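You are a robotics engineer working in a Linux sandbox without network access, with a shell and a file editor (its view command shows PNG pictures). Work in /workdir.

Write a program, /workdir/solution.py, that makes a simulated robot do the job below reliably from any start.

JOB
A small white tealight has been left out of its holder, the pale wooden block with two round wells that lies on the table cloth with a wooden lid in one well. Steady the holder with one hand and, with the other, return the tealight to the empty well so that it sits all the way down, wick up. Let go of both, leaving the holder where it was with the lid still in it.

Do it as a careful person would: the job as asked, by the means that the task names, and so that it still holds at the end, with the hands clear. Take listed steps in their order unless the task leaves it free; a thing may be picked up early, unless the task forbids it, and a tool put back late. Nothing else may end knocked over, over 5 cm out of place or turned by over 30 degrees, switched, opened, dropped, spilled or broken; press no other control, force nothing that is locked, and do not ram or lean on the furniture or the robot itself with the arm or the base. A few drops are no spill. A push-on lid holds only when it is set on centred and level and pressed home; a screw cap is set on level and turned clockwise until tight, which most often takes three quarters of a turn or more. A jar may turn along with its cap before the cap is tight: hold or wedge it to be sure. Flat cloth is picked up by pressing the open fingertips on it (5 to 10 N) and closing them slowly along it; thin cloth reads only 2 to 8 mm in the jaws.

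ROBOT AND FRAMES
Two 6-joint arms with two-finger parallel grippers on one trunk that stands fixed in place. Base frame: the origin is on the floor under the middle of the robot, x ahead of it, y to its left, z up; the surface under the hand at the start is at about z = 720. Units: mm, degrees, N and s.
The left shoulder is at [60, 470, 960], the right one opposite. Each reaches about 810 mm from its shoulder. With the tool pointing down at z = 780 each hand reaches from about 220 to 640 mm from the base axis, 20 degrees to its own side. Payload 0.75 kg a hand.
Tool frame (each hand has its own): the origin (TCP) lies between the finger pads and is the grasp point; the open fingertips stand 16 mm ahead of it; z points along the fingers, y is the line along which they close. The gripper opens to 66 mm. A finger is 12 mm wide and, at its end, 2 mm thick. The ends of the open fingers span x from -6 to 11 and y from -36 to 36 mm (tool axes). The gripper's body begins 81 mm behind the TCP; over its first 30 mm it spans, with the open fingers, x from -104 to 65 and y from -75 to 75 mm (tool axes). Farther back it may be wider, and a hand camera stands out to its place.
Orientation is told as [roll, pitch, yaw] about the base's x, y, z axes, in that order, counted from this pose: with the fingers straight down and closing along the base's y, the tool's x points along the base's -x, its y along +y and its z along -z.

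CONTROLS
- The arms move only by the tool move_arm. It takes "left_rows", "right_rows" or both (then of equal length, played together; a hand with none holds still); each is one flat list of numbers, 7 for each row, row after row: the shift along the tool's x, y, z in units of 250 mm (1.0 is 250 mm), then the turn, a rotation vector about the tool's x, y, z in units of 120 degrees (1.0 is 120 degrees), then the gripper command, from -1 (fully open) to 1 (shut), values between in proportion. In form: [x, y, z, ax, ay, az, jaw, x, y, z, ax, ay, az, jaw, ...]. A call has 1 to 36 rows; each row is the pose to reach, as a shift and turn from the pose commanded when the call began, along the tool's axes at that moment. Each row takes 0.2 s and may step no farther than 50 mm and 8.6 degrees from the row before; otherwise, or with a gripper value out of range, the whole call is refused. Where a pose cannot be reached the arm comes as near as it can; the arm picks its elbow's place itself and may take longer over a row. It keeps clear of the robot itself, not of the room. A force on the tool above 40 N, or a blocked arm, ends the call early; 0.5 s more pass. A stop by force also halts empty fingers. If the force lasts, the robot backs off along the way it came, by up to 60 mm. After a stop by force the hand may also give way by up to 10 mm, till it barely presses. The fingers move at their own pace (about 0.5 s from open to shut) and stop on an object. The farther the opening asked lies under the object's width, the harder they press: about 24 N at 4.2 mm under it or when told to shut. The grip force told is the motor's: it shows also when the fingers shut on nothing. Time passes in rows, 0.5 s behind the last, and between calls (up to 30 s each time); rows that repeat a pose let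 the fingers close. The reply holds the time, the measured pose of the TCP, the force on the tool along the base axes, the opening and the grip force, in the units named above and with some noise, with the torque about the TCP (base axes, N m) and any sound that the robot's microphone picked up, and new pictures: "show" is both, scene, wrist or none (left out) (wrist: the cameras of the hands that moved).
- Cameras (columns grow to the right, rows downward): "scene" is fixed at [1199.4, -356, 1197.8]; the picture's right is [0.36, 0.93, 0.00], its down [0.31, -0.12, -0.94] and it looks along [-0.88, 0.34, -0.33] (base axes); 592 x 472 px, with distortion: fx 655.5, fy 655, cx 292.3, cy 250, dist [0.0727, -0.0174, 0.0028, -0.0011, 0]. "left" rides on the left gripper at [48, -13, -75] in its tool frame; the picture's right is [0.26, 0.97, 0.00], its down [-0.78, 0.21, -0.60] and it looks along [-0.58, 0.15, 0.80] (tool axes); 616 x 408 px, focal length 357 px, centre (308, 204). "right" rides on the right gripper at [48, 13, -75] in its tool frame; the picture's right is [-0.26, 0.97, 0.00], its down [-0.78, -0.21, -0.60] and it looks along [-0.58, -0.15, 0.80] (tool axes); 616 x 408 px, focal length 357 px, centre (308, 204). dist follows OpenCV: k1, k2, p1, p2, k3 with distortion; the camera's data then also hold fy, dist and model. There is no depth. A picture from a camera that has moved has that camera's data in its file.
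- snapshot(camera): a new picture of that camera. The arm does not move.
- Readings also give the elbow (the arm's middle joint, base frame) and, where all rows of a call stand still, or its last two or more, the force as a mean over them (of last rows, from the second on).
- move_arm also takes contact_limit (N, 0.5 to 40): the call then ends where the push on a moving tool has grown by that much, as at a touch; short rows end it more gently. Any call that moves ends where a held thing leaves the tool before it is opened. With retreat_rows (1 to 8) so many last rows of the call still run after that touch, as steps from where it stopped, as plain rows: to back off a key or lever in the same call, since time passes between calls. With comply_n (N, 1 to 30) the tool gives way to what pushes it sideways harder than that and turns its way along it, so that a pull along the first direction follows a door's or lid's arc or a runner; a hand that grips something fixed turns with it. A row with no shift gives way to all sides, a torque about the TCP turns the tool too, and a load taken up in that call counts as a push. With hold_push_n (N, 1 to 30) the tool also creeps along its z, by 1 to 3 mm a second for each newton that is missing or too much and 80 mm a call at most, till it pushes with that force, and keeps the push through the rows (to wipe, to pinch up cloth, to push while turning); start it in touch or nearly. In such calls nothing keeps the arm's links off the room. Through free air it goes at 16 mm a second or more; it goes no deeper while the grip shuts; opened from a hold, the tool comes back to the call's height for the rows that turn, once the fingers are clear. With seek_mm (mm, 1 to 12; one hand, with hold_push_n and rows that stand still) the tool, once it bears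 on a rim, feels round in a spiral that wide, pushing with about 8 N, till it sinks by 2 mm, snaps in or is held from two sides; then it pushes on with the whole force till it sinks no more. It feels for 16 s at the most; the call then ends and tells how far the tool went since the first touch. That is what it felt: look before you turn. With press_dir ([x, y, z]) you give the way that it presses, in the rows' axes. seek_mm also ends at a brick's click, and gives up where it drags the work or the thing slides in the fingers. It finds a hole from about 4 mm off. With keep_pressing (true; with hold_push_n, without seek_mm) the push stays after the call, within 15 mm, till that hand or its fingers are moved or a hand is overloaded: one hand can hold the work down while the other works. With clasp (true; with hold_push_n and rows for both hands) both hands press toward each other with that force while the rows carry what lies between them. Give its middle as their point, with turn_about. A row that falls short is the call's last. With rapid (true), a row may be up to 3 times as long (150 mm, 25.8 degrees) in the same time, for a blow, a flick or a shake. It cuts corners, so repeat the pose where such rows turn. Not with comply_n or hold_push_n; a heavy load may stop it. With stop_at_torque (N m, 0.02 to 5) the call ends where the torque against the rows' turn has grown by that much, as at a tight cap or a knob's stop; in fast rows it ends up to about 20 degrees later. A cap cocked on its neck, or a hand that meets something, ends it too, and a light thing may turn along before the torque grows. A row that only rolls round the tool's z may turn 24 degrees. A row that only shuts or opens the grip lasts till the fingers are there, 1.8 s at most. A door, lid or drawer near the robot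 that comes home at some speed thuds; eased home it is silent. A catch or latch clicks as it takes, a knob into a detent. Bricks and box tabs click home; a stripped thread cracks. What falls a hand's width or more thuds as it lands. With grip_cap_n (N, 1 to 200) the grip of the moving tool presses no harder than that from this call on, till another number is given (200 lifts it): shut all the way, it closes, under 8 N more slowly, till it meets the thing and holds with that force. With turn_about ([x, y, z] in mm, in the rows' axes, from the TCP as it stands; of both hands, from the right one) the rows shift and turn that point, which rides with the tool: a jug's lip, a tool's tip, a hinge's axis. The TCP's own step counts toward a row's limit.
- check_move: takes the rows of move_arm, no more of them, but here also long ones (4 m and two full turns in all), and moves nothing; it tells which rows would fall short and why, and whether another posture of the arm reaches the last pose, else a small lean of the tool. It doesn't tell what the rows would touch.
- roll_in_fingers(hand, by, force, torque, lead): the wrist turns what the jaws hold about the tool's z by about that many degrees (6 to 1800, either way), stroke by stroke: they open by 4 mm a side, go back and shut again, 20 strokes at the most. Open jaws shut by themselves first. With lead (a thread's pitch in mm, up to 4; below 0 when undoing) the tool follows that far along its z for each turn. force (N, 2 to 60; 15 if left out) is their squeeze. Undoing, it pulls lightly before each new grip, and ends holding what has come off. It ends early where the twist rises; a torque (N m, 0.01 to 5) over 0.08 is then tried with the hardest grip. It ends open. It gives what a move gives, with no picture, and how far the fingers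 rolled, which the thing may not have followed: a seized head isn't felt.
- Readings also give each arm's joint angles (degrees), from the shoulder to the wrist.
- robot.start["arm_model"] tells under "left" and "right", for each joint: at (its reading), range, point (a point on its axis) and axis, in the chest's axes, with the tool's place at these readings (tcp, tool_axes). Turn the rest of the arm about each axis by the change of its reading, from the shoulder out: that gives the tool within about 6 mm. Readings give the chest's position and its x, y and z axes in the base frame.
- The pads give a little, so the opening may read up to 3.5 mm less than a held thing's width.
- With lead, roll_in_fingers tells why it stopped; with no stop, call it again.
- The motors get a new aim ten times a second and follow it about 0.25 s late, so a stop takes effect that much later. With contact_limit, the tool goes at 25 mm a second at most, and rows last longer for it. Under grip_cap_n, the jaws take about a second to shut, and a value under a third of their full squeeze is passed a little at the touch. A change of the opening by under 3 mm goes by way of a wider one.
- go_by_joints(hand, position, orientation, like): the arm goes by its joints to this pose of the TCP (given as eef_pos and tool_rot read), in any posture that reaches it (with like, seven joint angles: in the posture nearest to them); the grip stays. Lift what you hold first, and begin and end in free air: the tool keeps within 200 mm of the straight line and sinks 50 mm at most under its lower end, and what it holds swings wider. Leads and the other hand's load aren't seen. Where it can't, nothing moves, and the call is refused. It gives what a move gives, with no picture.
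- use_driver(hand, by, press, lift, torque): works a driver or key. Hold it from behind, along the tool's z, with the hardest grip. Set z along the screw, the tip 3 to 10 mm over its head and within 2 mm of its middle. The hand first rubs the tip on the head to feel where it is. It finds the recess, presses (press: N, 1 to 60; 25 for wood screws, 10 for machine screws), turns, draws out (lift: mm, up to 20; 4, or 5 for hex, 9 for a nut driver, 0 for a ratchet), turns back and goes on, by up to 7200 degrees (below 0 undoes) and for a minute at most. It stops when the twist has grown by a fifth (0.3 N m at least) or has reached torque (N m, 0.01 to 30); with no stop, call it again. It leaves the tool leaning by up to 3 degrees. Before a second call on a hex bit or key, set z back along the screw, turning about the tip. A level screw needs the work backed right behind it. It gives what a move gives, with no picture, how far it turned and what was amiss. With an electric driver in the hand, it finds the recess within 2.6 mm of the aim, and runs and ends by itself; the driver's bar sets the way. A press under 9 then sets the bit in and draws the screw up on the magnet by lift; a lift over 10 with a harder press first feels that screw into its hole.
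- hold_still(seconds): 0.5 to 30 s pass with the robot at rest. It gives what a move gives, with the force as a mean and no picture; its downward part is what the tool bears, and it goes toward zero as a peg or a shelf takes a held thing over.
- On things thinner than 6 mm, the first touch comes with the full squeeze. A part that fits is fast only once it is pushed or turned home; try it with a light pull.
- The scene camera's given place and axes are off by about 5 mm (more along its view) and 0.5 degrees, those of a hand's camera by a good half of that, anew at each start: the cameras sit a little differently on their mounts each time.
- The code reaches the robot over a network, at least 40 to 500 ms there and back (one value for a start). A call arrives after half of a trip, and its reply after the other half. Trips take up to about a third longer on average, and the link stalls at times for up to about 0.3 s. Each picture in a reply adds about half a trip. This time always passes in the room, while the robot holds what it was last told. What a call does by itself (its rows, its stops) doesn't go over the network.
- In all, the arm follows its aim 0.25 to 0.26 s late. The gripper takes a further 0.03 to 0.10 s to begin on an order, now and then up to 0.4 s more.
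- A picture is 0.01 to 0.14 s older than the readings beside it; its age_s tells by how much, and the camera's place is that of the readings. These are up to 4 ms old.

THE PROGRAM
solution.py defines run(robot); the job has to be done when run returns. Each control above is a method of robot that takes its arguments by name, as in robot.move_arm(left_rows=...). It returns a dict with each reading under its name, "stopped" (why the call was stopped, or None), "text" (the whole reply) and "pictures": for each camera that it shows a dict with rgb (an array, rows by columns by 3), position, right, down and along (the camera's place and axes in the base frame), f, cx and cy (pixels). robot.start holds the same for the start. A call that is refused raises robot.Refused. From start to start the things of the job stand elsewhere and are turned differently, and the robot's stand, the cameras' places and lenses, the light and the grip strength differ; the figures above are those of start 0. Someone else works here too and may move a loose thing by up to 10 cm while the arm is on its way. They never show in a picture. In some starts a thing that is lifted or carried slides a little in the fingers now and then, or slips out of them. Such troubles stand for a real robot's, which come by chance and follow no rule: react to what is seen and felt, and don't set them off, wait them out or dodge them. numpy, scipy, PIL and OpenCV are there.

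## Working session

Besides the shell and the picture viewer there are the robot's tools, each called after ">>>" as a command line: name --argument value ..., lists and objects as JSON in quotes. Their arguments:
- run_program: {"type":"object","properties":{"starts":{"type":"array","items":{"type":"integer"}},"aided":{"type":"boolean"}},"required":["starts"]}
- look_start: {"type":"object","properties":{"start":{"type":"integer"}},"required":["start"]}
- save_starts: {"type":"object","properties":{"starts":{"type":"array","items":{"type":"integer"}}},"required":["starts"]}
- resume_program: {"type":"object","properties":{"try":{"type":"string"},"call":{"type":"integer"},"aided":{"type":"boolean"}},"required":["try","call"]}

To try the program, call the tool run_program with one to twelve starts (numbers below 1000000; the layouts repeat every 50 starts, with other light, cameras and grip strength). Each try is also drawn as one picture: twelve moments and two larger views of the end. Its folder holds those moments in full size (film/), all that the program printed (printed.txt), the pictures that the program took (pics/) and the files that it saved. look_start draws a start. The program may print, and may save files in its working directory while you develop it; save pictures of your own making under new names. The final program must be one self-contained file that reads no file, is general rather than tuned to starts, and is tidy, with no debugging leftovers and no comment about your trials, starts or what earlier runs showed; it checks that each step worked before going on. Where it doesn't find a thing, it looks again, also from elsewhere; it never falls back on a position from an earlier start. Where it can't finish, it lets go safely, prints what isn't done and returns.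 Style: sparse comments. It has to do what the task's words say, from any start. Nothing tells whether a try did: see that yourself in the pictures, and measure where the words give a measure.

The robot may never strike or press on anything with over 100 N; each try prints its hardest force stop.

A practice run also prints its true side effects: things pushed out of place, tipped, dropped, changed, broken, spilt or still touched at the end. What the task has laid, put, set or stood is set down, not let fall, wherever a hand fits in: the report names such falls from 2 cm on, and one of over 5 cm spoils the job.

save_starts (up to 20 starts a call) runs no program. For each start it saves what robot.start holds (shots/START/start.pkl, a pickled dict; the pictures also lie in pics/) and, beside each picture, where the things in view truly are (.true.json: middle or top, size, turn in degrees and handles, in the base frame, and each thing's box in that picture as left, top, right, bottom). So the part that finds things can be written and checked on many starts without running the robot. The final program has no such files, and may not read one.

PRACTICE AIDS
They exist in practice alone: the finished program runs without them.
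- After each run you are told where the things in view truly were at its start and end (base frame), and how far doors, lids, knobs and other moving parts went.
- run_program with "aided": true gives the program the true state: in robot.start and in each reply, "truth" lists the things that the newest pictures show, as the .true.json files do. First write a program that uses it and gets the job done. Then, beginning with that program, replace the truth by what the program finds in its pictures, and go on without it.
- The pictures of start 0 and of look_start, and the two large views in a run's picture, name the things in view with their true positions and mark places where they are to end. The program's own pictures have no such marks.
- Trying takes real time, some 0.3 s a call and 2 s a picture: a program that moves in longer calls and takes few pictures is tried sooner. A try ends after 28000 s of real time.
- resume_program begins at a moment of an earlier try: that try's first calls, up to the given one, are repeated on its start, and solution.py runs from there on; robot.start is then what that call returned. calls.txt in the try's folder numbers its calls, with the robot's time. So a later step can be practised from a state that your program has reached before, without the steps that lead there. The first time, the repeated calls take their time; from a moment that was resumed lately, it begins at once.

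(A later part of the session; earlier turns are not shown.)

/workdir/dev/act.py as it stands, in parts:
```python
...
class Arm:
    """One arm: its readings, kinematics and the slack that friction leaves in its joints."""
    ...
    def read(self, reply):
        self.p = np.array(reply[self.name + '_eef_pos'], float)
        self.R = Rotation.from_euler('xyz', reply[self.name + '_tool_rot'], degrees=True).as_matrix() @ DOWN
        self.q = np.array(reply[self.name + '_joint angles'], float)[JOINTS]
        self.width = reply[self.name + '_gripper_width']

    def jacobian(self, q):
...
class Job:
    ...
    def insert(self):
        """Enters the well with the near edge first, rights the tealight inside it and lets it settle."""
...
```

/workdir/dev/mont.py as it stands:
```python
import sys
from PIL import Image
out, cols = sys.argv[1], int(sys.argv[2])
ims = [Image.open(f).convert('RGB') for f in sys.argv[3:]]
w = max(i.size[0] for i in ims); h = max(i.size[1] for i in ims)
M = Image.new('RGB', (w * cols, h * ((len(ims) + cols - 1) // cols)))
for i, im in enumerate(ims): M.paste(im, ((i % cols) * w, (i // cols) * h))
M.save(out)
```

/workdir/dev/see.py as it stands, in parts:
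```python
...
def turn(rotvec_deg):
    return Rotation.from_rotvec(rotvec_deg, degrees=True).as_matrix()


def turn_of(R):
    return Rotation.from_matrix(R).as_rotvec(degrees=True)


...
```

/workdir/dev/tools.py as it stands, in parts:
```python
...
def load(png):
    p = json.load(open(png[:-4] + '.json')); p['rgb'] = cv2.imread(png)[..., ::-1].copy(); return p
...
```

>>> run_program --starts '[0,1,2,9]' --aided true

```text
start 0: the program ran to its end; ended at 287 s after 126 calls; force stops 0; side effects: none; picture: runs/008_start0/film.png
truly, at the start (base frame, mm): wooden holder block middle [420.0, -50.0, 736.0], turned -90.0 degrees; tealight middle [337.0, 59.0, 728.0], turned -14.0 degrees; block top [420.0, -29.0, 735.0], turned -90.0 degrees; round wooden lid middle [420.0, -72.0, 740.0], turned -90.0 degrees; beeswax block middle [650.0, -230.0, 732.0], turned -78.0 degrees; foil wrapping sheet middle [410.0, -450.0, 721.0], its own corners [[338.0, -355.0, 721.0], [324.0, -534.0, 720.0], [484.0, -545.0, 720.0], [495.0, -367.0, 721.0]], 100% lying open; felt waxing block middle [600.0, 180.0, 735.0], turned -98.0 degrees; sanding block middle [670.0, -100.0, 735.0], turned -15.0 degrees
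truly, at the end (base frame, mm): wooden holder block middle [424.0, -47.0, 736.0], turned -90.0 degrees; tealight middle [424.0, -25.0, 743.0], turned -6.0 degrees; block top [424.0, -25.0, 735.0], turned -90.0 degrees; round wooden lid middle [424.0, -68.0, 740.0], turned -90.0 degrees; beeswax block middle [650.0, -230.0, 732.0], turned -78.0 degrees; foil wrapping sheet middle [410.0, -450.0, 721.0], its own corners [[338.0, -355.0, 721.0], [324.0, -534.0, 720.0], [484.0, -545.0, 720.0], [495.0, -367.0, 721.0]], 100% lying open; felt waxing block middle [600.0, 180.0, 735.0], turned -98.0 degrees; sanding block middle [670.0, -100.0, 735.0], turned -15.0 degrees
9/0.42
      truth 112 [('woo', [423.0, -46.0, 736.0], 0), ('tea', [423.0, -25.0, 765.0], 6)]
[112] go left [425.8 -19.9 786.9] miss [ 0.7 -0.5  0.5] [-0.  -0.2 -0.1] q5 12
[112] see_in_hand [ 4.2  0.6 10.1] ax [-29.2  -0.9] 0.00/0.00 sup 0.95 w 36.7
[112] bring_over_well (5, 7.0, 0.7) FOOT [ 2.1 -0.1  5.1] tilt 7.3 H [429.5 -45.4 756.8] ax [0.9 2.4] 0.84/0.41
      truth 113 [('woo', [423.0, -46.0, 736.0], 0), ('tea', [422.0, -24.0, 764.0], 5)]
[113] go left [425.9 -19.3 787.2] miss [-0.3 -0.1 -0.8] [0.1 0.5 0.3] q5 12
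[113] see_in_hand [4.6 0.6 9.8] ax [-29.3  -0.8] 0.00/0.00 sup 0.94 w 36.7
[113] bring_over_well (5, 7.0, 0.7) FOOT [ 0.  -0.3  3.9] tilt 6.6 H [429.3 -45.5 757. ] ax [0.9 2.4] 0.88/0.39
      truth 114 [('woo', [423.0, -46.0, 736.0], 0), ('tea', [423.0, -24.0, 755.0], 6)]
[114] go left [425.7 -19.8 777.4] miss [ 0.8  0.5 -0.1] [ 0.2 -0.1 -0.2] q5 11
[114] see_in_hand [5.1 0.3 8.6] ax [-29.7  -0.5] 0.00/0.00 sup 0.69 w 36.7
[114] bring_over_well (-5, 7.0, 0.4) FOOT [-0.8  0.1 -4.6] tilt 6.3 H [429.8 -45.1 757.1] ax [0.9 2.4] 0.96/0.28
      truth 115 [('woo', [424.0, -46.0, 736.0], 0), ('tea', [424.0, -25.0, 754.0], 1)]
[115] go left [428.4 -22.4 775.7] miss [-1.1 -1.   0.3] [-0.1 -0.   0.1] q5 22
[115] see_in_hand [4.8 0.4 8.9] ax [-29.5  -0.7] 0.00/0.00 sup 0.72 w 36.7
[115] bring_over_well (-6.5,) FOOT [-0.1  0.6 -5.8] tilt 0.3 H [428.5 -46.9 756.7] ax [0.8 2.6] 0.95/0.30
      truth 116 [('woo', [424.0, -47.0, 736.0], 0), ('tea', [424.0, -25.0, 743.0], 0)]
[116] set_jaws left 50 -> 49.7
[117] go left [428.6 -23.5 801.2] miss [-0.6  3.1 -7.8] [0.6 0.5 0.3] q5 25
[118] go left [416.5 -10.5 797.8] miss [ 1.  -2.5  2.4] [-0.6 -0.2  0.2] q5 24
[118] inspect_holder [428.2 -48.2 756.8] ax [0.8 2.4] 0.87/0.79
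   seated True [-0.7 -0.3 -1.5] 0.82 [57.1  1. ]
[119] set_jaws right 66.0 -> 65.6
[120] go right [ 434.4 -107.6  798. ] miss [-0.4 -1.4 -0.6] [-0.2 -0.1 -0.2] q5 46
[121] go right [ 426.6 -178.6  865.1] miss [-1.5 -2.2  2.6] [ 0.5 -0.2  0. ] q5 52
[122] go left [416.4 -11.8 797.9] miss [ 0.9 -0.1  4.1] [ 0.  -0.2  0. ] q5 25
[122] inspect_holder [428.5 -48.7 756.9] ax [0.7 2.8] 0.93/0.84
   seated True [-0.4  0.1 -1. ] 0.80 [50.9  1. ]
[123] set_jaws left 66.0 -> 65.8
[124] go left [417.8 -11.6 820. ] miss [-1.   0.  -2.8] [-0.1  0.3 -0.1] q5 27
[125] go left [ 322.9  146.8 1034.7] miss [-0.8  2.6  2.2] [-0.3 -0.4 -0.2] q5 89
[126] go right [ 373.3 -187.5 1025.1] miss [ 1.2  1.6 -2.3] [-0.4  0.  -0.3] q5 88
The tealight sits in its well.

start 1: the program ran to its end; ended at 120 s after 48 calls; force stops 0; side effects: none; picture: runs/008_start1/film.png
truly, at the start (base frame, mm): wooden holder block middle [420.0, -100.0, 736.0], turned -90.0 degrees; tealight middle [373.0, 40.0, 728.0], turned -68.0 degrees; block top [420.0, -79.0, 735.0], turned -90.0 degrees; round wooden lid middle [420.0, -122.0, 740.0], turned -90.0 degrees; felt waxing block middle [600.0, 130.0, 735.0], turned -98.0 degrees; beeswax block middle [650.0, -280.0, 732.0], turned -78.0 degrees; sanding block middle [670.0, -150.0, 735.0], turned -15.0 degrees; foil wrapping sheet middle [410.0, -500.0, 721.0], its own corners [[338.0, -405.0, 721.0], [324.0, -584.0, 720.0], [484.0, -595.0, 720.0], [495.0, -417.0, 721.0]], 100% lying open
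truly, at the end (base frame, mm): wooden holder block middle [423.0, -98.0, 736.0], turned -90.0 degrees; tealight middle [373.0, 40.0, 728.0], turned -68.0 degrees; block top [423.0, -76.0, 735.0], turned -90.0 degrees; round wooden lid middle [423.0, -119.0, 740.0], turned -90.0 degrees; felt waxing block middle [600.0, 130.0, 735.0], turned -98.0 degrees; beeswax block middle [650.0, -280.0, 732.0], turned -78.0 degrees; sanding block middle [670.0, -150.0, 735.0], turned -15.0 degrees; foil wrapping sheet middle [410.0, -500.0, 721.0], its own corners [[338.0, -405.0, 721.0], [324.0, -584.0, 720.0], [484.0, -595.0, 720.0], [495.0, -417.0, 721.0]], 100% lying open
2] 0.87/1.00
[28] go left [372.9  76.6 812. ] miss [-0.3 -2.3  1.5] [-0.2 -0.1 -0.1] q5 13
Looking again: the tealight is not where it was seen
[29] go left [416.7 -61.2 794.2] miss [-0.7  2.8 -2.6] [ 0.1 -0.   0.1] q5 31
[29] inspect_holder [427.5 -98.2 752.3] ax [0.8 0.4] 0.83/0.84
   seated False [-0.1  0.4 -4.9] 0.10 [20.1 39.1]
[30] find tealight [397.8  45.3 737. ] ax [-0.4 -0.2] 0.86/1.00
[31] go left [372.9  76.6 812. ] miss [ 0.6 -3.1  2.6] [-0.1  0.1 -0.1] q5 14
Looking again: the tealight is not where it was seen
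[32] go left [416.7 -61.3 794.1] miss [-0.7  2.4 -1.2] [0.1 0.2 0.2] q5 32
[32] inspect_holder [427.2 -98.5 752. ] ax [0.9 0.4] 0.84/0.83
   seated False [-0.1  0.2 -4.4] 0.11 [12.7 41.3]
[33] find tealight [397.8  45.3 736.9] ax [-0.4 -0.2] 0.86/1.00
[34] go left [372.9  76.6 811.9] miss [ 1.5 -2.1  0.2] [-0.4 -0.4 -0.2] q5 12
Looking again: the tealight is not where it was seen
[35] go left [416.4 -61.5 793.8] miss [-0.5  3.1 -2.9] [0.5 0.2 0.1] q5 32
[35] inspect_holder [427.6 -98.  751.9] ax [0.9 0.3] 0.87/0.83
   seated False [-0.1  0.4 -4.8] 0.08 [ 8.5 39.1]
[36] find tealight [397.9  45.3 736.9] ax [-0.4 -0.2] 0.86/1.00
[37] go left [373.   76.7 811.9] miss [ 1.3 -2.1  2.1] [-0.4 -0.1 -0.1] q5 13
Looking again: the tealight is not where it was seen
[38] go left [416.7 -61.  793.8] miss [-0.   1.4 -3.1] [ 0.5  0.  -0. ] q5 32
[38] inspect_holder [427.6 -98.2 752.1] ax [0.7 0.4] 0.83/0.82
   seated False [-0.2  0.2  5.9] 0.12 [18.6 40. ]
[39] find tealight [397.8  45.3 736.9] ax [-0.4 -0.2] 0.86/1.00
[40] go left [372.9  76.6 811.9] miss [-1.5 -1.4  1.4] [-0.4 -0.2  0.1] q5 13
Looking again: the tealight is not where it was seen
[41] go left [416.8 -61.3 793.9] miss [ 1.2  1.2 -1.1] [0.3 0.2 0. ] q5 32
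[41] inspect_holder [427.8 -98.5 752.3] ax [0.7 0.4] 0.81/0.80
   seated False [-0.1  0.4 -4.9] 0.11 [ 9.6 39.7]
[42] find tealight [397.8  45.3 736.9] ax [-0.4 -0.2] 0.86/1.00
[43] go left [372.9  76.6 811.9] miss [-0.1 -1.8 -0. ] [-0.6  0.1  0.1] q5 13
Looking again: the tealight is not where it was seen
[44] set_jaws right 66.0 -> 65.5
[45] go right [ 430.8 -152.6  796.2] miss [-1.4 -0.9  0.6] [-0.   0.1  0.7] q5 51
[46] go right [ 432.5 -223.4  864.3] miss [-0.7  0.3  1. ] [ 0.5 -0.1 -0.1] q5 59
[47] go left [396.4 133.7 970.4] miss [-1.2  0.1 -1. ] [ 0.3  0.2 -0.1] q5 84
[48] go right [ 397.7 -227.2 1029.6] miss [-0.4 -0.2 -0.4] [-0.4 -0.  -0.1] q5 88
Not done: the tealight is not seated (the tealight is not where it was seen).

start 2: the program ran to its end; ended at 51 s after 23 calls; force stops 0; side effects: none; picture: runs/008_start2/film.png
truly, at the start (base frame, mm): wooden holder block middle [420.0, -50.0, 736.0], turned -90.0 degrees; tealight middle [508.0, 2.0, 728.0], turned -152.0 degrees; block top [420.0, -29.0, 735.0], turned -90.0 degrees; round wooden lid middle [420.0, -72.0, 740.0], turned -90.0 degrees; beeswax block middle [650.0, -230.0, 732.0], turned -78.0 degrees; felt waxing block middle [600.0, 180.0, 735.0], turned -98.0 degrees; foil wrapping sheet middle [410.0, -450.0, 721.0], its own corners [[338.0, -355.0, 721.0], [324.0, -534.0, 720.0], [484.0, -545.0, 720.0], [495.0, -367.0, 721.0]], 100% lying open; sanding block middle [670.0, -100.0, 735.0], turned -15.0 degrees
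truly, at the end (base frame, mm): wooden holder block middle [423.0, -49.0, 736.0], turned -90.0 degrees; tealight middle [508.0, 2.0, 728.0], turned -152.0 degrees; block top [422.0, -27.0, 735.0], turned -90.0 degrees; round wooden lid middle [422.0, -70.0, 740.0], turned -90.0 degrees; beeswax block middle [650.0, -230.0, 732.0], turned -78.0 degrees; felt waxing block middle [600.0, 180.0, 735.0], turned -98.0 degrees; foil wrapping sheet middle [410.0, -450.0, 721.0], its own corners [[338.0, -355.0, 721.0], [324.0, -534.0, 720.0], [484.0, -545.0, 720.0], [495.0, -367.0, 721.0]], 100% lying open; sanding block middle [670.0, -100.0, 735.0], turned -15.0 degrees
.2] q5 46
[5] close_in [443.  -52.  766.1] ax [ 2.1 -4.1] 1.00/1.00
      truth 6 [('woo', [422.0, -50.0, 736.0], 0), ('tea', [508.0, 2.0, 728.0], 0)]
[6] set_jaws right 0 -> 44.5
[7] go left [417.4   5.6 847.6] miss [-1.6  2.9 -3.6] [0.8 0.5 0.3] q5 30
[7] search_holder None
Looking again: the well cannot be made out
[8] go left [417.4   5.6 847.6] miss [ 0.3 -1.5  0.7] [-0.4 -0.1 -0.2] q5 29
[8] search_holder None
Looking again: the well cannot be made out
      truth 9 [('woo', [422.0, -49.0, 736.0], 0), ('tea', [508.0, 2.0, 728.0], 0)]
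[9] go left [417.4   5.6 847.6] miss [-0.  -0.3  0.4] [ 0.2 -0.1 -0.1] q5 29
[9] search_holder None
Looking again: the well cannot be made out
[10] go left [417.4   5.6 847.6] miss [-0.1 -0.7  0.1] [-0.1 -0.2 -0.2] q5 29
[10] search_holder None
Looking again: the well cannot be made out
[11] go left [417.4   5.6 847.6] miss [1.1 0.3 0.9] [-0.1  0.   0.2] q5 29
[11] search_holder None
Looking again: the well cannot be made out
[12] go left [417.4   5.6 847.6] miss [-0.6  1.  -3.2] [ 0.4  0.4 -0.1] q5 29
[12] search_holder None
Looking again: the well cannot be made out
[13] go left [417.4   5.6 847.6] miss [-1.1 -0.6 -2.7] [ 0.2  0.1 -0.1] q5 29
[13] search_holder None
Looking again: the well cannot be made out
[14] go left [417.4   5.6 847.6] miss [-0.7  0.2 -2. ] [0.1 0.1 0.1] q5 29
[14] search_holder None
Looking again: the well cannot be made out
[15] go left [417.4   5.6 847.6] miss [-0.   0.9  0.1] [-0.2  0.2  0.1] q5 29
[15] search_holder None
Looking again: the well cannot be made out
[16] go left [417.4   5.6 847.6] miss [ 1.8 -1.3  3.4] [-0.1 -0.6  0.1] q5 29
[16] search_holder None
Looking again: the well cannot be made out
[17] go left [417.4   5.6 847.6] miss [-0.1 -0.7  1.3] [-0.3  0.  -0.1] q5 29
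[17] search_holder None
Looking again: the well cannot be made out
[18] go left [417.4   5.6 847.6] miss [-0.6  1.5 -1.2] [ 0.1  0.3 -0.1] q5 29
[18] search_holder None
Looking again: the well cannot be made out
      truth 19 [('woo', [423.0, -49.0, 736.0], 0), ('tea', [508.0, 2.0, 728.0], 0)]
[19] set_jaws right 66.0 -> 65.5
[20] go right [ 439.2 -108.4  802.2] miss [-1.7 -2.2 -2.1] [-0.2  0.6  0.1] q5 47
[21] go right [ 431.7 -180.2  865.3] miss [-1.5  0.1  1.5] [ 0.5 -0.1 -0.1] q5 53
[22] go left [ 327.4  135.1 1006.5] miss [-2.8 -1.   0.1] [-0.5 -0.5  0. ] q5 84
[23] go right [ 379.2 -174.9  997.2] miss [ 2.  -0.8 -0.4] [-0.3 -0.4  0. ] q5 84
Not done: the tealight is not seated (the well cannot be made out).

start 9: the program ran to its end; ended at 54 s after 23 calls; force stops 0; side effects: none; picture: runs/008_start9/film.png
truly, at the start (base frame, mm): wooden holder block middle [420.0, -50.0, 736.0], turned -90.0 degrees; tealight middle [461.0, 29.0, 728.0], turned -179.0 degrees; block top [420.0, -29.0, 735.0], turned -90.0 degrees; round wooden lid middle [420.0, -72.0, 740.0], turned -90.0 degrees; beeswax block middle [650.0, -230.0, 732.0], turned -78.0 degrees; sanding block middle [670.0, -100.0, 735.0], turned -15.0 degrees; foil wrapping sheet middle [410.0, -450.0, 721.0], its own corners [[338.0, -355.0, 721.0], [324.0, -534.0, 720.0], [484.0, -545.0, 720.0], [495.0, -367.0, 721.0]], 100% lying open; felt waxing block middle [600.0, 180.0, 735.0], turned -98.0 degrees
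truly, at the end (base frame, mm): wooden holder block middle [422.0, -48.0, 736.0], turned -89.0 degrees; tealight middle [461.0, 29.0, 728.0], turned -179.0 degrees; block top [422.0, -27.0, 735.0], turned -89.0 degrees; round wooden lid middle [422.0, -70.0, 740.0], turned -89.0 degrees; beeswax block middle [650.0, -230.0, 732.0], turned -78.0 degrees; sanding block middle [670.0, -100.0, 735.0], turned -15.0 degrees; foil wrapping sheet middle [410.0, -450.0, 721.0], its own corners [[338.0, -355.0, 721.0], [324.0, -534.0, 720.0], [484.0, -545.0, 720.0], [495.0, -367.0, 721.0]], 100% lying open; felt waxing block middle [600.0, 180.0, 735.0], turned -98.0 degrees
uth 6 [('woo', [421.0, -50.0, 737.0], 0), ('tea', [461.0, 29.0, 728.0], 0)]
[6] set_jaws right 0 -> 44.6
      truth 7 [('woo', [422.0, -49.0, 737.0], 0), ('tea', [461.0, 29.0, 728.0], 0)]
[7] go left [418.7   5.4 847.9] miss [-0.9  0.5 -2.1] [0.5 0.5 0.1] q5 30
[7] search_holder None
Looking again: the well cannot be made out
[8] go left [418.7   5.4 847.9] miss [-0.1  0.2 -2.6] [ 0.1 -0.   0.1] q5 29
[8] search_holder None
Looking again: the well cannot be made out
[9] go left [418.7   5.4 847.9] miss [-0.1 -0.5 -1.6] [-0.1  0.1 -0. ] q5 29
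[9] search_holder None
Looking again: the well cannot be made out
      truth 10 [('woo', [422.0, -49.0, 736.0], 0), ('tea', [461.0, 29.0, 728.0], 0)]
[10] go left [418.7   5.4 847.9] miss [ 0.3  1.1 -1.7] [ 0.4 -0.2 -0.3] q5 29
[10] search_holder None
Looking again: the well cannot be made out
[11] go left [418.7   5.4 847.9] miss [-0.5 -0.9  0.6] [-0.2  0.3  0. ] q5 29
[11] search_holder None
Looking again: the well cannot be made out
[12] go left [418.7   5.4 847.9] miss [ 0.9 -0.2  0.4] [-0.  -0.3  0.2] q5 29
[12] search_holder None
Looking again: the well cannot be made out
[13] go left [418.7   5.4 847.9] miss [-2.   1.2 -1.7] [0.  0.5 0.2] q5 29
[13] search_holder None
Looking again: the well cannot be made out
[14] go left [418.7   5.4 847.9] miss [ 1.5 -0.8  3.4] [ 0.1 -0.3 -0.5] q5 30
[14] search_holder None
Looking again: the well cannot be made out
[15] go left [418.7   5.4 847.9] miss [ 0.3 -1.5  1.6] [-0.6 -0.2  0.1] q5 29
[15] search_holder None
Looking again: the well cannot be made out
      truth 16 [('woo', [422.0, -48.0, 736.0], 0), ('tea', [461.0, 29.0, 728.0], 0)]
[16] go left [418.7   5.4 847.9] miss [0.7 0.4 0.1] [ 0.  -0.2  0. ] q5 29
[16] search_holder None
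Looking again: the well cannot be made out
[17] go left [418.7   5.4 847.9] miss [0.1 0.5 0.1] [0.2 0.1 0.1] q5 30
[17] search_holder None
Looking again: the well cannot be made out
[18] go left [418.7   5.4 847.9] miss [-0.2 -0.1 -0.7] [-0. -0.  0.] q5 29
[18] search_holder None
Looking again: the well cannot be made out
[19] set_jaws right 66.0 -> 65.5
[20] go right [ 439.1 -109.9  802.9] miss [-1.5 -0.5  0.1] [0.1 0.3 0.1] q5 47
[21] go right [ 430.4 -179.9  868.7] miss [-0.6 -0.1  1.2] [ 0.5 -0.1  0. ] q5 53
[22] go left [ 324.9  141.3 1021.9] miss [-0.1  0.6  1.1] [-0.3 -0.1 -0.3] q5 87
[23] go right [ 391.6 -145.5  973.9] miss [ 0.8 -1.  -0.1] [-0.9 -0.1  0. ] q5 84
Not done: the tealight is not seated (the well cannot be made out).
```

```bash
cd /workdir; grep -n -E "Looking|STOP|truth|plan_grip|find|sight" runs/008_start0/printed.txt | cut -c1-150 | head -90; ls runs/008_start1/pics/*left.png | head -5;  ls runs/008_start2/pics/*left.png | head -3
```

```text
1:      truth 1 [('woo', [420.0, -50.0, 736.0], 0), ('tea', [337.0, 59.0, 728.0], 0)]
3:[1] find holder [406.9 -55.8 748.6] ax [-0.2  0.3] 1.00/1.00
10:      truth 6 [('woo', [421.0, -50.0, 737.0], 0), ('tea', [337.0, 59.0, 728.0], 0)]
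12:      truth 7 [('woo', [422.0, -49.0, 737.0], 0), ('tea', [337.0, 59.0, 728.0], 0)]
18:      truth 10 [('woo', [422.0, -49.0, 736.0], 0), ('tea', [337.0, 59.0, 728.0], 0)]
24:[15] find tealight [327.1  50.7 735.6] ax [-0.1 -0. ] 0.64/1.00
26:[16] sight_cup [341.5  56.9 740. ] ax [0.7 2.1] 0.92/1.00
27:[16] plan_grip (np.float64(31.0), 0, 58)
33:      truth 21 [('woo', [422.0, -49.0, 736.0], 0), ('tea', [338.0, 59.0, 729.0], 0)]
36:      truth 22 [('woo', [422.0, -49.0, 736.0], 0), ('tea', [338.0, 62.0, 772.0], 1)]
39:      truth 23 [('woo', [422.0, -49.0, 736.0], 0), ('tea', [422.0, -26.0, 775.0], 1)]
41:      truth 24 [('woo', [422.0, -49.0, 736.0], 0), ('tea', [416.0, 56.0, 769.0], 2)]
43:      truth 25 [('woo', [422.0, -49.0, 736.0], 0), ('tea', [416.0, 57.0, 769.0], 2)]
46:      truth 26 [('woo', [422.0, -49.0, 736.0], 0), ('tea', [416.0, 58.0, 770.0], 1)]
51:      truth 29 [('woo', [422.0, -48.0, 737.0], 0), ('tea', [416.0, 58.0, 771.0], 1)]
53:      truth 30 [('woo', [423.0, -48.0, 737.0], 0), ('tea', [420.0, -29.0, 774.0], 6)]
57:      truth 31 [('woo', [423.0, -48.0, 737.0], 0), ('tea', [422.0, -28.0, 765.0], 6)]
61:      truth 32 [('woo', [423.0, -48.0, 737.0], 0), ('tea', [423.0, -28.0, 765.0], 6)]
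65:      truth 33 [('woo', [424.0, -48.0, 736.0], 0), ('tea', [425.0, -27.0, 760.0], 6)]
69:      truth 34 [('woo', [423.0, -47.0, 737.0], 0), ('tea', [422.0, -25.0, 758.0], 6)]
73:      truth 35 [('woo', [422.0, -47.0, 737.0], 0), ('tea', [422.0, -24.0, 760.0], 5)]
77:      truth 36 [('woo', [423.0, -46.0, 737.0], 0), ('tea', [425.0, -27.0, 764.0], 6)]
81:      truth 37 [('woo', [423.0, -46.0, 737.0], 0), ('tea', [421.0, -23.0, 762.0], 5)]
85:      truth 38 [('woo', [423.0, -46.0, 737.0], 0), ('tea', [420.0, -23.0, 763.0], 5)]
89:      truth 39 [('woo', [423.0, -46.0, 737.0], 0), ('tea', [425.0, -26.0, 767.0], 7)]
93:      truth 40 [('woo', [423.0, -46.0, 737.0], 0), ('tea', [422.0, -23.0, 765.0], 5)]
97:      truth 41 [('woo', [423.0, -46.0, 737.0], 0), ('tea', [422.0, -25.0, 765.0], 6)]
101:      truth 42 [('woo', [423.0, -46.0, 737.0], 0), ('tea', [424.0, -29.0, 762.0], 7)]
105:      truth 43 [('woo', [422.0, -45.0, 737.0], 0), ('tea', [421.0, -22.0, 760.0], 6)]
109:      truth 44 [('woo', [421.0, -45.0, 736.0], 0), ('tea', [421.0, -22.0, 763.0], 5)]
113:      truth 45 [('woo', [422.0, -45.0, 736.0], 0), ('tea', [423.0, -25.0, 766.0], 6)]
117:      truth 46 [('woo', [422.0, -45.0, 736.0], 0), ('tea', [422.0, -22.0, 765.0], 5)]
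121:      truth 47 [('woo', [422.0, -45.0, 736.0], 0), ('tea', [421.0, -23.0, 766.0], 6)]
125:      truth 48 [('woo', [422.0, -45.0, 736.0], 0), ('tea', [422.0, -26.0, 761.0], 6)]
129:      truth 49 [('woo', [422.0, -45.0, 736.0], 0), ('tea', [420.0, -22.0, 763.0], 7)]
133:      truth 50 [('woo', [422.0, -45.0, 736.0], 0), ('tea', [423.0, -23.0, 769.0], 6)]
137:      truth 51 [('woo', [422.0, -45.0, 736.0], 0), ('tea', [422.0, -25.0, 767.0], 6)]
141:      truth 52 [('woo', [423.0, -46.0, 736.0], 0), ('tea', [423.0, -25.0, 759.0], 6)]
145:      truth 53 [('woo', [422.0, -45.0, 736.0], 0), ('tea', [421.0, -22.0, 758.0], 6)]
149:      truth 54 [('woo', [422.0, -45.0, 736.0], 0), ('tea', [422.0, -23.0, 762.0], 6)]
153:      truth 55 [('woo', [422.0, -45.0, 736.0], 0), ('tea', [423.0, -25.0, 762.0], 6)]
157:      truth 56 [('woo', [422.0, -45.0, 736.0], 0), ('tea', [420.0, -22.0, 761.0], 7)]
161:Looking again: the tealight does not go into the well
162:      truth 57 [('woo', [422.0, -45.0, 736.0], 0), ('tea', [420.0, -21.0, 773.0], 7)]
164:      truth 58 [('woo', [422.0, -45.0, 736.0], 0), ('tea', [335.0, -16.0, 779.0], 1)]
166:      truth 59 [('woo', [422.0, -45.0, 736.0], 0), ('tea', [331.0, -17.0, 743.0], 0)]
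168:      truth 60 [('woo', [422.0, -45.0, 736.0], 0), ('tea', [333.0, -16.0, 729.0], 1)]
170:      truth 61 [('woo', [422.0, -45.0, 736.0], 0), ('tea', [333.0, -17.0, 728.0], 0)]
177:[64] sight_cup [337.3 -19.7 740.9] ax [1.1 3.3] 0.96/1.00
178:[64] plan_grip (np.float64(31.0), 0, 58)
182:      truth 68 [('woo', [422.0, -46.0, 736.0], 0), ('tea', [333.0, -17.0, 728.0], 0)]
185:      truth 69 [('woo', [423.0, -46.0, 736.0], 0), ('tea', [333.0, -17.0, 729.0], 0)]
188:      truth 70 [('woo', [423.0, -46.0, 736.0], 0), ('tea', [335.0, -13.0, 770.0], 1)]
191:      truth 71 [('woo', [423.0, -46.0, 736.0], 0), ('tea', [417.0, -28.0, 775.0], 6)]
195:      truth 72 [('woo', [423.0, -46.0, 736.0], 0), ('tea', [423.0, -25.0, 765.0], 6)]
199:      truth 73 [('woo', [423.0, -46.0, 736.0], 0), ('tea', [425.0, -25.0, 761.0], 6)]
203:      truth 74 [('woo', [422.0, -45.0, 736.0], 0), ('tea', [421.0, -23.0, 759.0], 7)]
207:      truth 75 [('woo', [422.0, -45.0, 736.0], 0), ('tea', [422.0, -23.0, 762.0], 6)]
211:      truth 76 [('woo', [422.0, -45.0, 736.0], 0), ('tea', [424.0, -25.0, 761.0], 6)]
215:      truth 77 [('woo', [422.0, -45.0, 736.0], 0), ('tea', [421.0, -22.0, 761.0], 7)]
219:      truth 78 [('woo', [422.0, -45.0, 736.0], 0), ('tea', [421.0, -22.0, 764.0], 6)]
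223:      truth 79 [('woo', [422.0, -45.0, 736.0], 0), ('tea', [422.0, -24.0, 766.0], 6)]
227:      truth 80 [('woo', [422.0, -45.0, 736.0], 0), ('tea', [423.0, -25.0, 761.0], 6)]
231:      truth 81 [('woo', [422.0, -45.0, 736.0], 0), ('tea', [421.0, -22.0, 761.0], 5)]
235:      truth 82 [('woo', [422.0, -45.0, 736.0], 0), ('tea', [421.0, -22.0, 764.0], 5)]
239:      truth 83 [('woo', [422.0, -45.0, 736.0], 0), ('tea', [423.0, -24.0, 766.0], 6)]
243:      truth 84 [('woo', [422.0, -45.0, 736.0], 0), ('tea', [422.0, -29.0, 763.0], 7)]
247:      truth 85 [('woo', [422.0, -45.0, 736.0], 0), ('tea', [421.0, -22.0, 761.0], 10)]
251:      truth 86 [('woo', [421.0, -45.0, 736.0], 0), ('tea', [425.0, -21.0, 769.0], 7)]
255:      truth 87 [('woo', [422.0, -45.0, 736.0], 0), ('tea', [421.0, -23.0, 765.0], 6)]
259:      truth 88 [('woo', [423.0, -46.0, 736.0], 0), ('tea', [423.0, -25.0, 759.0], 6)]
263:      truth 89 [('woo', [423.0, -46.0, 736.0], 0), ('tea', [422.0, -23.0, 759.0], 5)]
267:      truth 90 [('woo', [421.0, -44.0, 736.0], 0), ('tea', [420.0, -21.0, 761.0], 6)]
271:      truth 91 [('woo', [421.0, -44.0, 736.0], 0), ('tea', [423.0, -24.0, 768.0], 6)]
275:      truth 92 [('woo', [421.0, -45.0, 736.0], 0), ('tea', [421.0, -26.0, 768.0], 6)]
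279:      truth 93 [('woo', [421.0, -45.0, 736.0], 0), ('tea', [421.0, -20.0, 763.0], 5)]
283:      truth 94 [('woo', [422.0, -45.0, 736.0], 0), ('tea', [422.0, -26.0, 760.0], 6)]
287:      truth 95 [('woo', [422.0, -45.0, 736.0], 0), ('tea', [421.0, -22.0, 761.0], 6)]
291:Looking again: the tealight does not go into the well
292:      truth 96 [('woo', [422.0, -45.0, 736.0], 0), ('tea', [420.0, -20.0, 773.0], 6)]
294:      truth 97 [('woo', [422.0, -45.0, 736.0], 0), ('tea', [335.0, -15.0, 779.0], 1)]
296:      truth 98 [('woo', [422.0, -45.0, 736.0], 0), ('tea', [331.0, -18.0, 742.0], 1)]
298:      truth 99 [('woo', [422.0, -45.0, 736.0], 0), ('tea', [331.0, -17.0, 729.0], 0)]
300:      truth 100 [('woo', [422.0, -45.0, 736.0], 0), ('tea', [331.0, -17.0, 728.0], 0)]
307:[103] sight_cup [334.7 -20.7 741. ] ax [1.  2.2] 0.95/1.00
308:[103] plan_grip (np.float64(31.0), 0, 58)
314:      truth 108 [('woo', [422.0, -45.0, 736.0], 0), ('tea', [332.0, -18.0, 729.0], 0)]
317:      truth 109 [('woo', [422.0, -46.0, 736.0], 0), ('tea', [332.0, -14.0, 768.0], 0)]
320:      truth 110 [('woo', [423.0, -46.0, 736.0], 0), ('tea', [332.0, -14.0, 774.0], 1)]
323:      truth 111 [('woo', [423.0, -46.0, 736.0], 0), ('tea', [418.0, -26.0, 776.0], 6)]
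runs/008_start1/pics/000_left.png
runs/008_start1/pics/010_left.png
runs/008_start1/pics/011_left.png
runs/008_start1/pics/014_left.png
runs/008_start1/pics/015_left.png
runs/008_start2/pics/000_left.png
runs/008_start2/pics/009_left.png
runs/008_start2/pics/011_left.png
```

```bash
cd /workdir; sed -n '53,130p' runs/008_start0/printed.txt | grep -E "go left|FOOT" | sed 's/bring_over_well//; s/ H .*ax/ /' | cut -c1-120; python3 dev/mont.py /tmp/a.png 3 runs/008_start1/pics/014_left.png runs/008_start2/pics/009_left.png runs/008_start9/pics/009_left.png; grep -n -E "find|search_h" runs/008_start1/printed.txt | head -5;  grep -n -E "find|search_h|close_in" runs/008_start2/printed.txt | head -4
```

```text
[30] go left [422.1 -24.1 794.2] miss [0.2 0.1 1.6] [ 0.1 -0.1 -0.2] q5 13
[30]  (13, 7.0) FOOT [ 0.3 -3.4 13.9] tilt 7.1  [0.8 2.4] 0.87/0.40
[31] go left [425.4 -22.6 786.8] miss [-0.7 -0.3  0.2] [ 0.1 -0.2 -0.1] q5 12
[31]  (5, 7.0, 0.7) FOOT [ 1.1 -1.9  4.9] tilt 7.1  [0.8 2.4] 0.90/0.39
[32] go left [426.  -21.5 787.1] miss [-0.1 -1.   0.5] [-0.2 -0.   0.2] q5 12
[32]  (5, 7.0, 0.7) FOOT [ 1.6 -0.7  5.1] tilt 7.3  [0.8 2.3] 0.85/0.39
[33] go left [425.6 -21.6 777.4] miss [ 2.7 -0.6  5.1] [-0.5 -0.3  0.2] q5 11
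[33]  (-5, 7.0, 0.4) FOOT [1.9 0.8 0.6] tilt 7.6  [1.  2.3] 0.87/0.35
[34] go left [426.8 -21.  790. ] miss [-1.9  0.6 -9.5] [ 0.5  0.4 -0.1] q5 12
[34]  (8, 7.0) FOOT [-2.1 -0.7 -1.4] tilt 6.9  [0.9 2.3] 0.99/0.25
[35] go left [427.2 -22.  786.9] miss [-1.7  2.1 -4.3] [ 0.6  0.6 -0.2] q5 14
[35]  (5, 7.0, 0.7) FOOT [-0.1  0.4  0. ] tilt 6.8  [0.9 2.2] 0.86/0.29
[36] go left [425.2 -20.8 777.6] miss [ 2.3 -1.9  8.3] [-0.6 -0.4  0.2] q5 13
[36]  (-5, 7.0, 0.4) FOOT [4.1 0.8 3.7] tilt 7.5  [0.8 2.2] 0.87/0.41
[37] go left [424.7 -19.8 790.2] miss [-0.6  0.6 -5.9] [ 0.4  0.2 -0.2] q5 14
[37]  (8, 7.0) FOOT [-1.2  0.1  1.6] tilt 6.7  [0.8 2.1] 0.96/0.28
[38] go left [425.1 -20.5 787.7] miss [-1.9  1.1 -2.3] [ 0.4  0.3 -0.1] q5 14
[38]  (5, 7.0, 0.7) FOOT [-2.1 -1.1  3.4] tilt 6.3  [0.9 2.3] 0.96/0.28
[39] go left [425.6 -20.7 787. ] miss [ 2.5 -0.2  1.9] [-0.6 -0.4  0.2] q5 13
[39]  (5, 7.0, 0.7) FOOT [2.9 1.3 7. ] tilt 7.8  [0.9 2.4] 0.78/0.41
[40] go left [426.  -20.2 786.9] miss [-0.9  1.  -0.3] [ 0.5 -0.  -0.1] q5 14
[40]  (5, 7.0, 0.7) FOOT [-0.7  0.8  4.8] tilt 6.7  [1.  2.3] 0.89/0.38
[41] go left [425.3 -20.6 786.9] miss [-0.4  0.1  0.5] [-0.1  0.2  0.1] q5 14
[41]  (5, 7.0, 0.7) FOOT [ 0.2 -0.7  5.4] tilt 6.9  [0.9 2.3] 0.86/0.39
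[42] go left [425.3 -20.7 777. ] miss [ 2.  -3.8  7.5] [-0.8 -0.8 -0.3] q5 12
[42]  (-5, 7.0, 0.4) FOOT [ 5.5 -1.1  2.6] tilt 8.1  [0.9 2.3] 0.85/0.38
[43] go left [425.4 -19.5 789.9] miss [-1.1  1.6 -7.4] [0.3 0.7 0.2] q5 14
[43]  (8, 7.0) FOOT [-1.3  0.2  0.2] tilt 7.1  [0.9 2.2] 0.90/0.28
[44] go left [425.2 -19.6 787.3] miss [-1.9  1.5 -2.1] [ 0.7  0.1 -0.1] q5 15
[44]  (5, 7.0, 0.7) FOOT [-0.9  0.7  3. ] tilt 6.5  [0.9 2.2] 0.89/0.34
[45] go left [423.7 -19.4 787.2] miss [ 2.  -1.1  1. ] [-0.6 -0.1  0.2] q5 14
[45]  (5, 7.0, 0.7) FOOT [2.9 0.4 6.2] tilt 7.6  [0.9 2.2] 0.84/0.41
[46] go left [424.2 -19.2 787.1] miss [0.2 1.  0. ] [0.1 0.  0. ] q5 15
[46]  (5, 7.0, 0.7) FOOT [-0.5  1.   4.9] tilt 6.7  [0.9 2.4] 0.89/0.38
[47] go left [424.2 -19.6 787.3] miss [-0.1  0.4  0.5] [ 0.2  0.  -0. ] q5 15
[47]  (5, 7.0, 0.7) FOOT [0.1 0.  6.1] tilt 6.9  [1.  2.3] 0.86/0.39
[48] go left [424.  -19.8 776.7] miss [ 0.6 -1.6  5.8] [-0.4 -0.3  0.2] q5 14
[48]  (-5, 7.0, 0.4) FOOT [ 2.4 -1.2  0.8] tilt 7.4  [1.  2.4] 0.94/0.34
[49] go left [424.5 -18.6 789.7] miss [-1.3  1.1 -4.8] [ 0.3  0.2 -0.2] q5 14
2:[1] search_holder [445.  -97.7 754.1] ax [-0.3  0.1] 1.00/1.00
3:[1] find holder [445.  -97.7 754.1] ax [-0.3  0.1] 1.00/1.00
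5:[2] search_holder [423.1 -94.5 759.5] ax [-1.  -1.7] 0.93/0.77
14:[7] search_holder [ 425.7 -100.3  751.7] ax [0.6 0.3] 0.92/0.83
18:[9] find tealight [397.8  45.3 736.9] ax [-0.4 -0.2] 0.86/1.00
2:[1] search_holder [420.2 -45.  748.1] ax [0.1 0.4] 1.00/1.00
3:[1] find holder [420.2 -45.  748.1] ax [0.1 0.4] 1.00/1.00
5:[2] search_holder [440.7 -48.7 766.6] ax [ 2.5 -3.6] 0.98/0.90
9:[5] close_in [443.  -52.  766.1] ax [ 2.1 -4.1] 1.00/1.00
```

View /tmp/a.png

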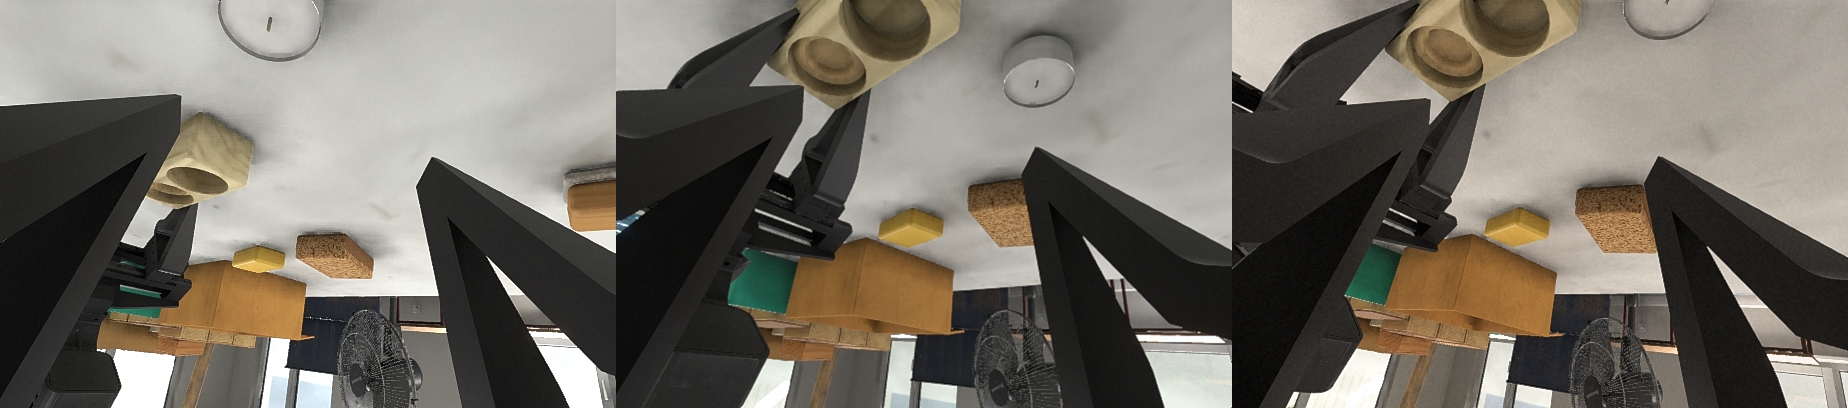

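```bash
cd /workdir; cat > dev/jl.py <<'E'
import sys; sys.path.insert(0,'dev'); sys.path.insert(0,'.')
from tools import *
import importlib.util
def core():
    src=open('dev/see.py').read()+open('dev/act.py').read(); import types; m=types.ModuleType('core'); exec(src,m.__dict__); return m
M=core()
def joint_log(run,name):
    st,log=pickle.load(open(run+'/log.pkl','rb')); A=M.Arm(name,st); p,R=A.p.copy(),A.R.copy(); out=[]; q0=A.q.copy()
    for n,(fn,kw,r) in enumerate(log,1):
        if name+'_eef_pos' not in r: continue
        moved=name+'_rows' in kw
        if moved:
            row=np.array(kw[name+'_rows'][-7:]); p,R=p+R@row[:3]*250,R@M.turn(row[3:6]*120)
        A.read(r); d=np.r_[p-A.p,M.turn_of(R@A.R.T)]
        e=np.linalg.solve(A.jacobian(A.q),d); e=np.linalg.solve(A.jacobian(A.q+e/2),d)
        tau=A.jacobian(A.q).T@np.r_[np.array(r[name+'_contact_force'])*1e-3,np.radians(r[name+'_ft_torque'])]*57.3
        out.append(dict(n=n,moved=moved,q=A.q.copy(),dq=A.q-q0,e=e,d=d,tau=tau,F=np.array(r[name+'_contact_force']),stopped=r['stopped'],p=A.p.copy())); q0=A.q.copy()
    return out
if __name__=='__main__':
    np.set_printoptions(precision=2,suppress=True,linewidth=220,formatter={'float':lambda x:f'{x:6.2f}'})
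    for o in joint_log(sys.argv[1],sys.argv[2]):
        if o['moved'] and int(sys.argv[3])<=o['n']<=int(sys.argv[4]): print(f"{o['n']:3d}",'dq',o['dq'],'e',o['e'],'tau',o['tau'])
E
python3 dev/jl.py runs/008_start0 left 16 50; python3 dev/jl.py runs/008_start2 left 7 18
```

```text
 16 dq [  6.40  11.30  38.10  -0.30 -80.50 -50.90] e [  0.32   0.86   0.56   0.23  -0.67  -0.02] tau [  0.72  -3.53  -3.29  -0.03  -1.02  -0.07]
 17 dq [ -1.50   4.50  -2.40   3.70  -3.50   0.10] e [ -0.03   0.87  -0.31  -2.53  -0.61   2.69] tau [  1.24  -0.36   4.20  -0.05   2.06  -0.08]
 18 dq [ -0.10   5.10  -3.10  -4.00  -2.20   3.70] e [ -0.18   0.76  -0.35  -3.01  -0.44   2.86] tau [ -0.42  -1.46   2.85   0.08   1.45   0.08]
 19 dq [ -0.40   2.70  -1.20  -0.30  -2.10   0.30] e [ -0.08   0.82  -0.49 -14.06  -0.23  13.95] tau [  0.16  -0.45   3.69   0.09   1.55   0.09]
 20 dq [  0.00   1.40  -1.00   0.10  -0.20  -0.30] e [ -0.06   0.85  -0.27 -88.33  -0.74  88.61] tau [  0.12  -0.98   3.25   0.08   1.54   0.08]
 21 dq [  0.00   0.10  -0.10   0.00  -0.40   0.00] e [  0.01   0.72  -0.16  13.97   0.30 -13.70] tau [  0.72  -1.11   3.05  -0.12   1.02  -0.12]
 22 dq [  0.10  -6.90   0.70   0.80   6.70  -1.00] e [ -0.10  -1.47   0.44  -1.45  -0.08   1.78] tau [ -0.09   2.52  -2.86   0.08  -1.57   0.08]
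 23 dq [ -1.60  16.60 -34.60  -0.40  18.50   0.30] e [ -0.07   0.74  -0.71  -0.28   0.16   0.76] tau [ -0.05   0.71   5.41   0.08   2.93   0.06]
 24 dq [ -4.80  -9.40  20.40  -0.10 -10.50   1.30] e [ -0.27  -1.86   0.82   0.49  -0.76  -0.52] tau [  1.46   1.82  -3.90   0.03  -1.90  -0.09]
 30 dq [  4.90   8.20 -13.70   0.30  -1.70  -1.30] e [  0.21   0.72  -0.33  -0.32  -0.65   0.52] tau [  0.33  -0.56   4.24  -0.06   2.28  -0.08]
 31 dq [ -0.20   1.20  -0.40  -0.70  -0.80   2.20] e [ -0.17   0.79  -0.45   0.23  -0.55  -0.03] tau [ -0.68  -0.80   3.16   0.02   1.87   0.06]
 32 dq [ -0.10   0.00   0.00   0.50  -0.10  -0.60] e [ -0.26  -1.22  -0.38   0.78   0.04  -0.75] tau [  0.95   2.41  -0.64  -0.02  -0.46  -0.09]
 33 dq [ -0.20   0.70  -0.10   0.60  -0.90  -0.80] e [ -0.09   1.17  -0.27   0.89  -0.36  -0.92] tau [  0.66  -2.41   3.05  -0.07   1.74  -0.09]
 34 dq [  0.10  -0.10   0.00  -0.10   1.40   0.50] e [  0.06  -1.85   0.59   0.72   0.30  -0.59] tau [  0.87   2.30  -3.73  -0.04  -2.27  -0.09]
 35 dq [ -0.10  -0.20  -0.50   0.70   1.30  -0.60] e [ -0.14  -2.07  -0.25  -0.27  -0.15   0.51] tau [  0.16   6.04   3.94  -0.00   1.20  -0.01]
 36 dq [  0.10   0.10  -0.40  -1.40  -0.40   1.40] e [  0.14   0.62  -0.05  -0.07  -0.80  -0.05] tau [ -1.46   0.18   4.62  -0.05   2.56   0.06]
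 37 dq [  0.10  -0.40   0.80   0.00   0.50  -0.30] e [  0.13  -2.06   0.85   0.18  -0.30  -0.02] tau [  0.44   2.86  -3.38  -0.01  -2.20  -0.04]
 38 dq [  0.00  -0.30   0.00   0.60   0.40  -0.40] e [  0.05  -2.08  -0.13   0.18  -0.44   0.15] tau [ -0.55   5.48   2.91   0.01   0.75   0.04]
 39 dq [ -0.30   0.00  -0.10  -0.20  -1.40   0.40] e [ -0.01   0.02  -0.25  -0.29  -0.15   0.31] tau [  0.20  -0.33   1.14   0.08   0.61   0.06]
 40 dq [  0.20   0.00  -0.10  -0.80   1.20   0.80] e [  0.16   0.14  -0.37   0.62  -0.07  -0.35] tau [ -0.70   1.19   4.26   0.05   1.85   0.08]
 41 dq [  0.00   0.10   0.00   1.00  -0.10  -0.50] e [  0.17   0.24  -0.41   0.58  -0.65  -0.47] tau [ -0.04   0.18   3.66  -0.10   2.07  -0.09]
 42 dq [  0.10   0.80  -0.50   0.10  -1.80  -0.80] e [  0.12   0.70  -0.14   0.13  -0.26   0.08] tau [ -0.65  -2.03   0.85   0.03   0.80   0.07]
 43 dq [ -0.20  -0.50   0.80   0.40   1.60   0.20] e [ -0.08  -2.01   0.56  -0.70   0.25   0.73] tau [  0.92   2.77  -4.01  -0.03  -2.55  -0.10]
 44 dq [  0.20  -0.30  -0.40  -1.90   1.30   0.80] e [  0.02  -1.99  -0.39   0.54  -0.11  -0.48] tau [  0.61   6.56   4.36   0.01   1.38  -0.04]
 45 dq [ -0.20  -0.10  -0.10   2.20  -0.90  -1.40] e [ -0.08  -2.09  -0.20  -0.08  -0.12   0.14] tau [  0.88   5.22   2.55  -0.03   0.70  -0.09]
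 46 dq [  0.10  -0.10   0.20  -1.20   0.80   1.10] e [  0.25  -2.03   0.42  -0.18   0.22   0.22] tau [ -1.10   2.33  -3.48  -0.06  -2.14   0.03]
 47 dq [  0.10   0.00  -0.20  -0.30   0.00   0.50] e [  0.25   0.07  -0.25   0.26  -0.54   0.12] tau [ -0.09   0.48   2.95  -0.12   1.67  -0.11]
 48 dq [  0.10   0.80  -0.20   0.00  -1.30   0.20] e [  0.15   0.63  -0.25   0.97  -0.62  -0.98] tau [ -0.13  -0.46   3.59  -0.05   2.09  -0.03]
 49 dq [ -0.20  -0.70   0.70   0.90   0.90  -1.00] e [ -0.11  -1.78   0.33   0.51  -0.00  -0.42] tau [  0.82   2.29  -2.99   0.00  -2.02  -0.07]
 50 dq [  0.00  -0.10  -1.90  -0.30   3.10  -0.10] e [ -0.14   0.70  -0.74   0.47   0.20  -0.32] tau [  0.31   0.37   5.17   0.11   2.54   0.07]
  7 dq [  1.10  21.40   3.30  -0.50 -55.40 -50.70] e [ -0.09   0.92  -0.64   0.52  -0.66  -0.72] tau [  0.09   0.71   5.03  -0.04   3.19  -0.05]
  8 dq [  0.00  -0.10  -0.40   0.90  -0.80  -1.10] e [ -0.07  -1.11  -0.56   0.05  -0.31  -0.23] tau [  0.55   3.71   2.42   0.01   1.00  -0.06]
  9 dq [  0.10   0.00   0.00  -0.80   0.50   0.60] e [  0.10  -1.17   0.35   0.22  -0.12  -0.27] tau [ -0.54   1.84  -1.42  -0.01  -1.48   0.06]
 10 dq [ -0.10   0.00   0.20   0.40  -0.50  -0.40] e [ -0.21  -1.17   0.29   0.46  -0.30  -0.23] tau [  0.37  -0.49  -4.66   0.01  -2.41  -0.03]
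 11 dq [ -0.10  -0.10  -0.20   0.00   0.40   0.40] e [ -0.09  -1.10  -0.37   0.12   0.13  -0.09] tau [  0.96   2.86   2.16   0.05   0.73  -0.09]
 12 dq [  0.00   0.40   0.00   0.30   0.30  -0.50] e [  0.24   0.59   0.42  -0.23  -0.26   0.18] tau [  0.42  -2.95  -2.81   0.02  -0.93  -0.03]
 13 dq [  0.30   0.00   0.10  -0.70  -0.50   0.70] e [  0.09  -1.75   0.52  -0.08  -0.66   0.21] tau [ -1.26   1.15  -3.49  -0.16  -2.09   0.03]
 14 dq [ -0.10  -0.20   0.20   0.00  -0.10   0.10] e [ -0.25  -1.88   0.36   0.41  -0.02  -0.35] tau [ -0.04   1.99  -2.69  -0.09  -2.11  -0.07]
 15 dq [ -0.20  -0.20   0.00   0.80   0.10  -0.70] e [ -0.12  -1.74  -0.58  -0.11   0.07   0.03] tau [  0.25   5.35   3.39   0.00   0.94  -0.03]
 16 dq [  0.20   0.00  -0.50  -1.40   0.10   1.00] e [  0.04   0.36  -0.20   0.59  -0.01  -0.57] tau [ -0.88   1.59   5.35  -0.07   2.65   0.05]
 17 dq [ -0.10   0.00   0.20   1.40   0.10  -1.10] e [ -0.20   0.50   0.47   0.45  -0.34  -0.42] tau [  0.25  -2.20  -1.21  -0.02  -0.24  -0.04]
 18 dq [ -0.10   0.10   0.30   0.20   0.10  -0.30] e [ -0.07   0.55   0.22  -0.31  -0.02   0.28] tau [  0.31  -1.26   0.56  -0.04   0.34  -0.07]
```

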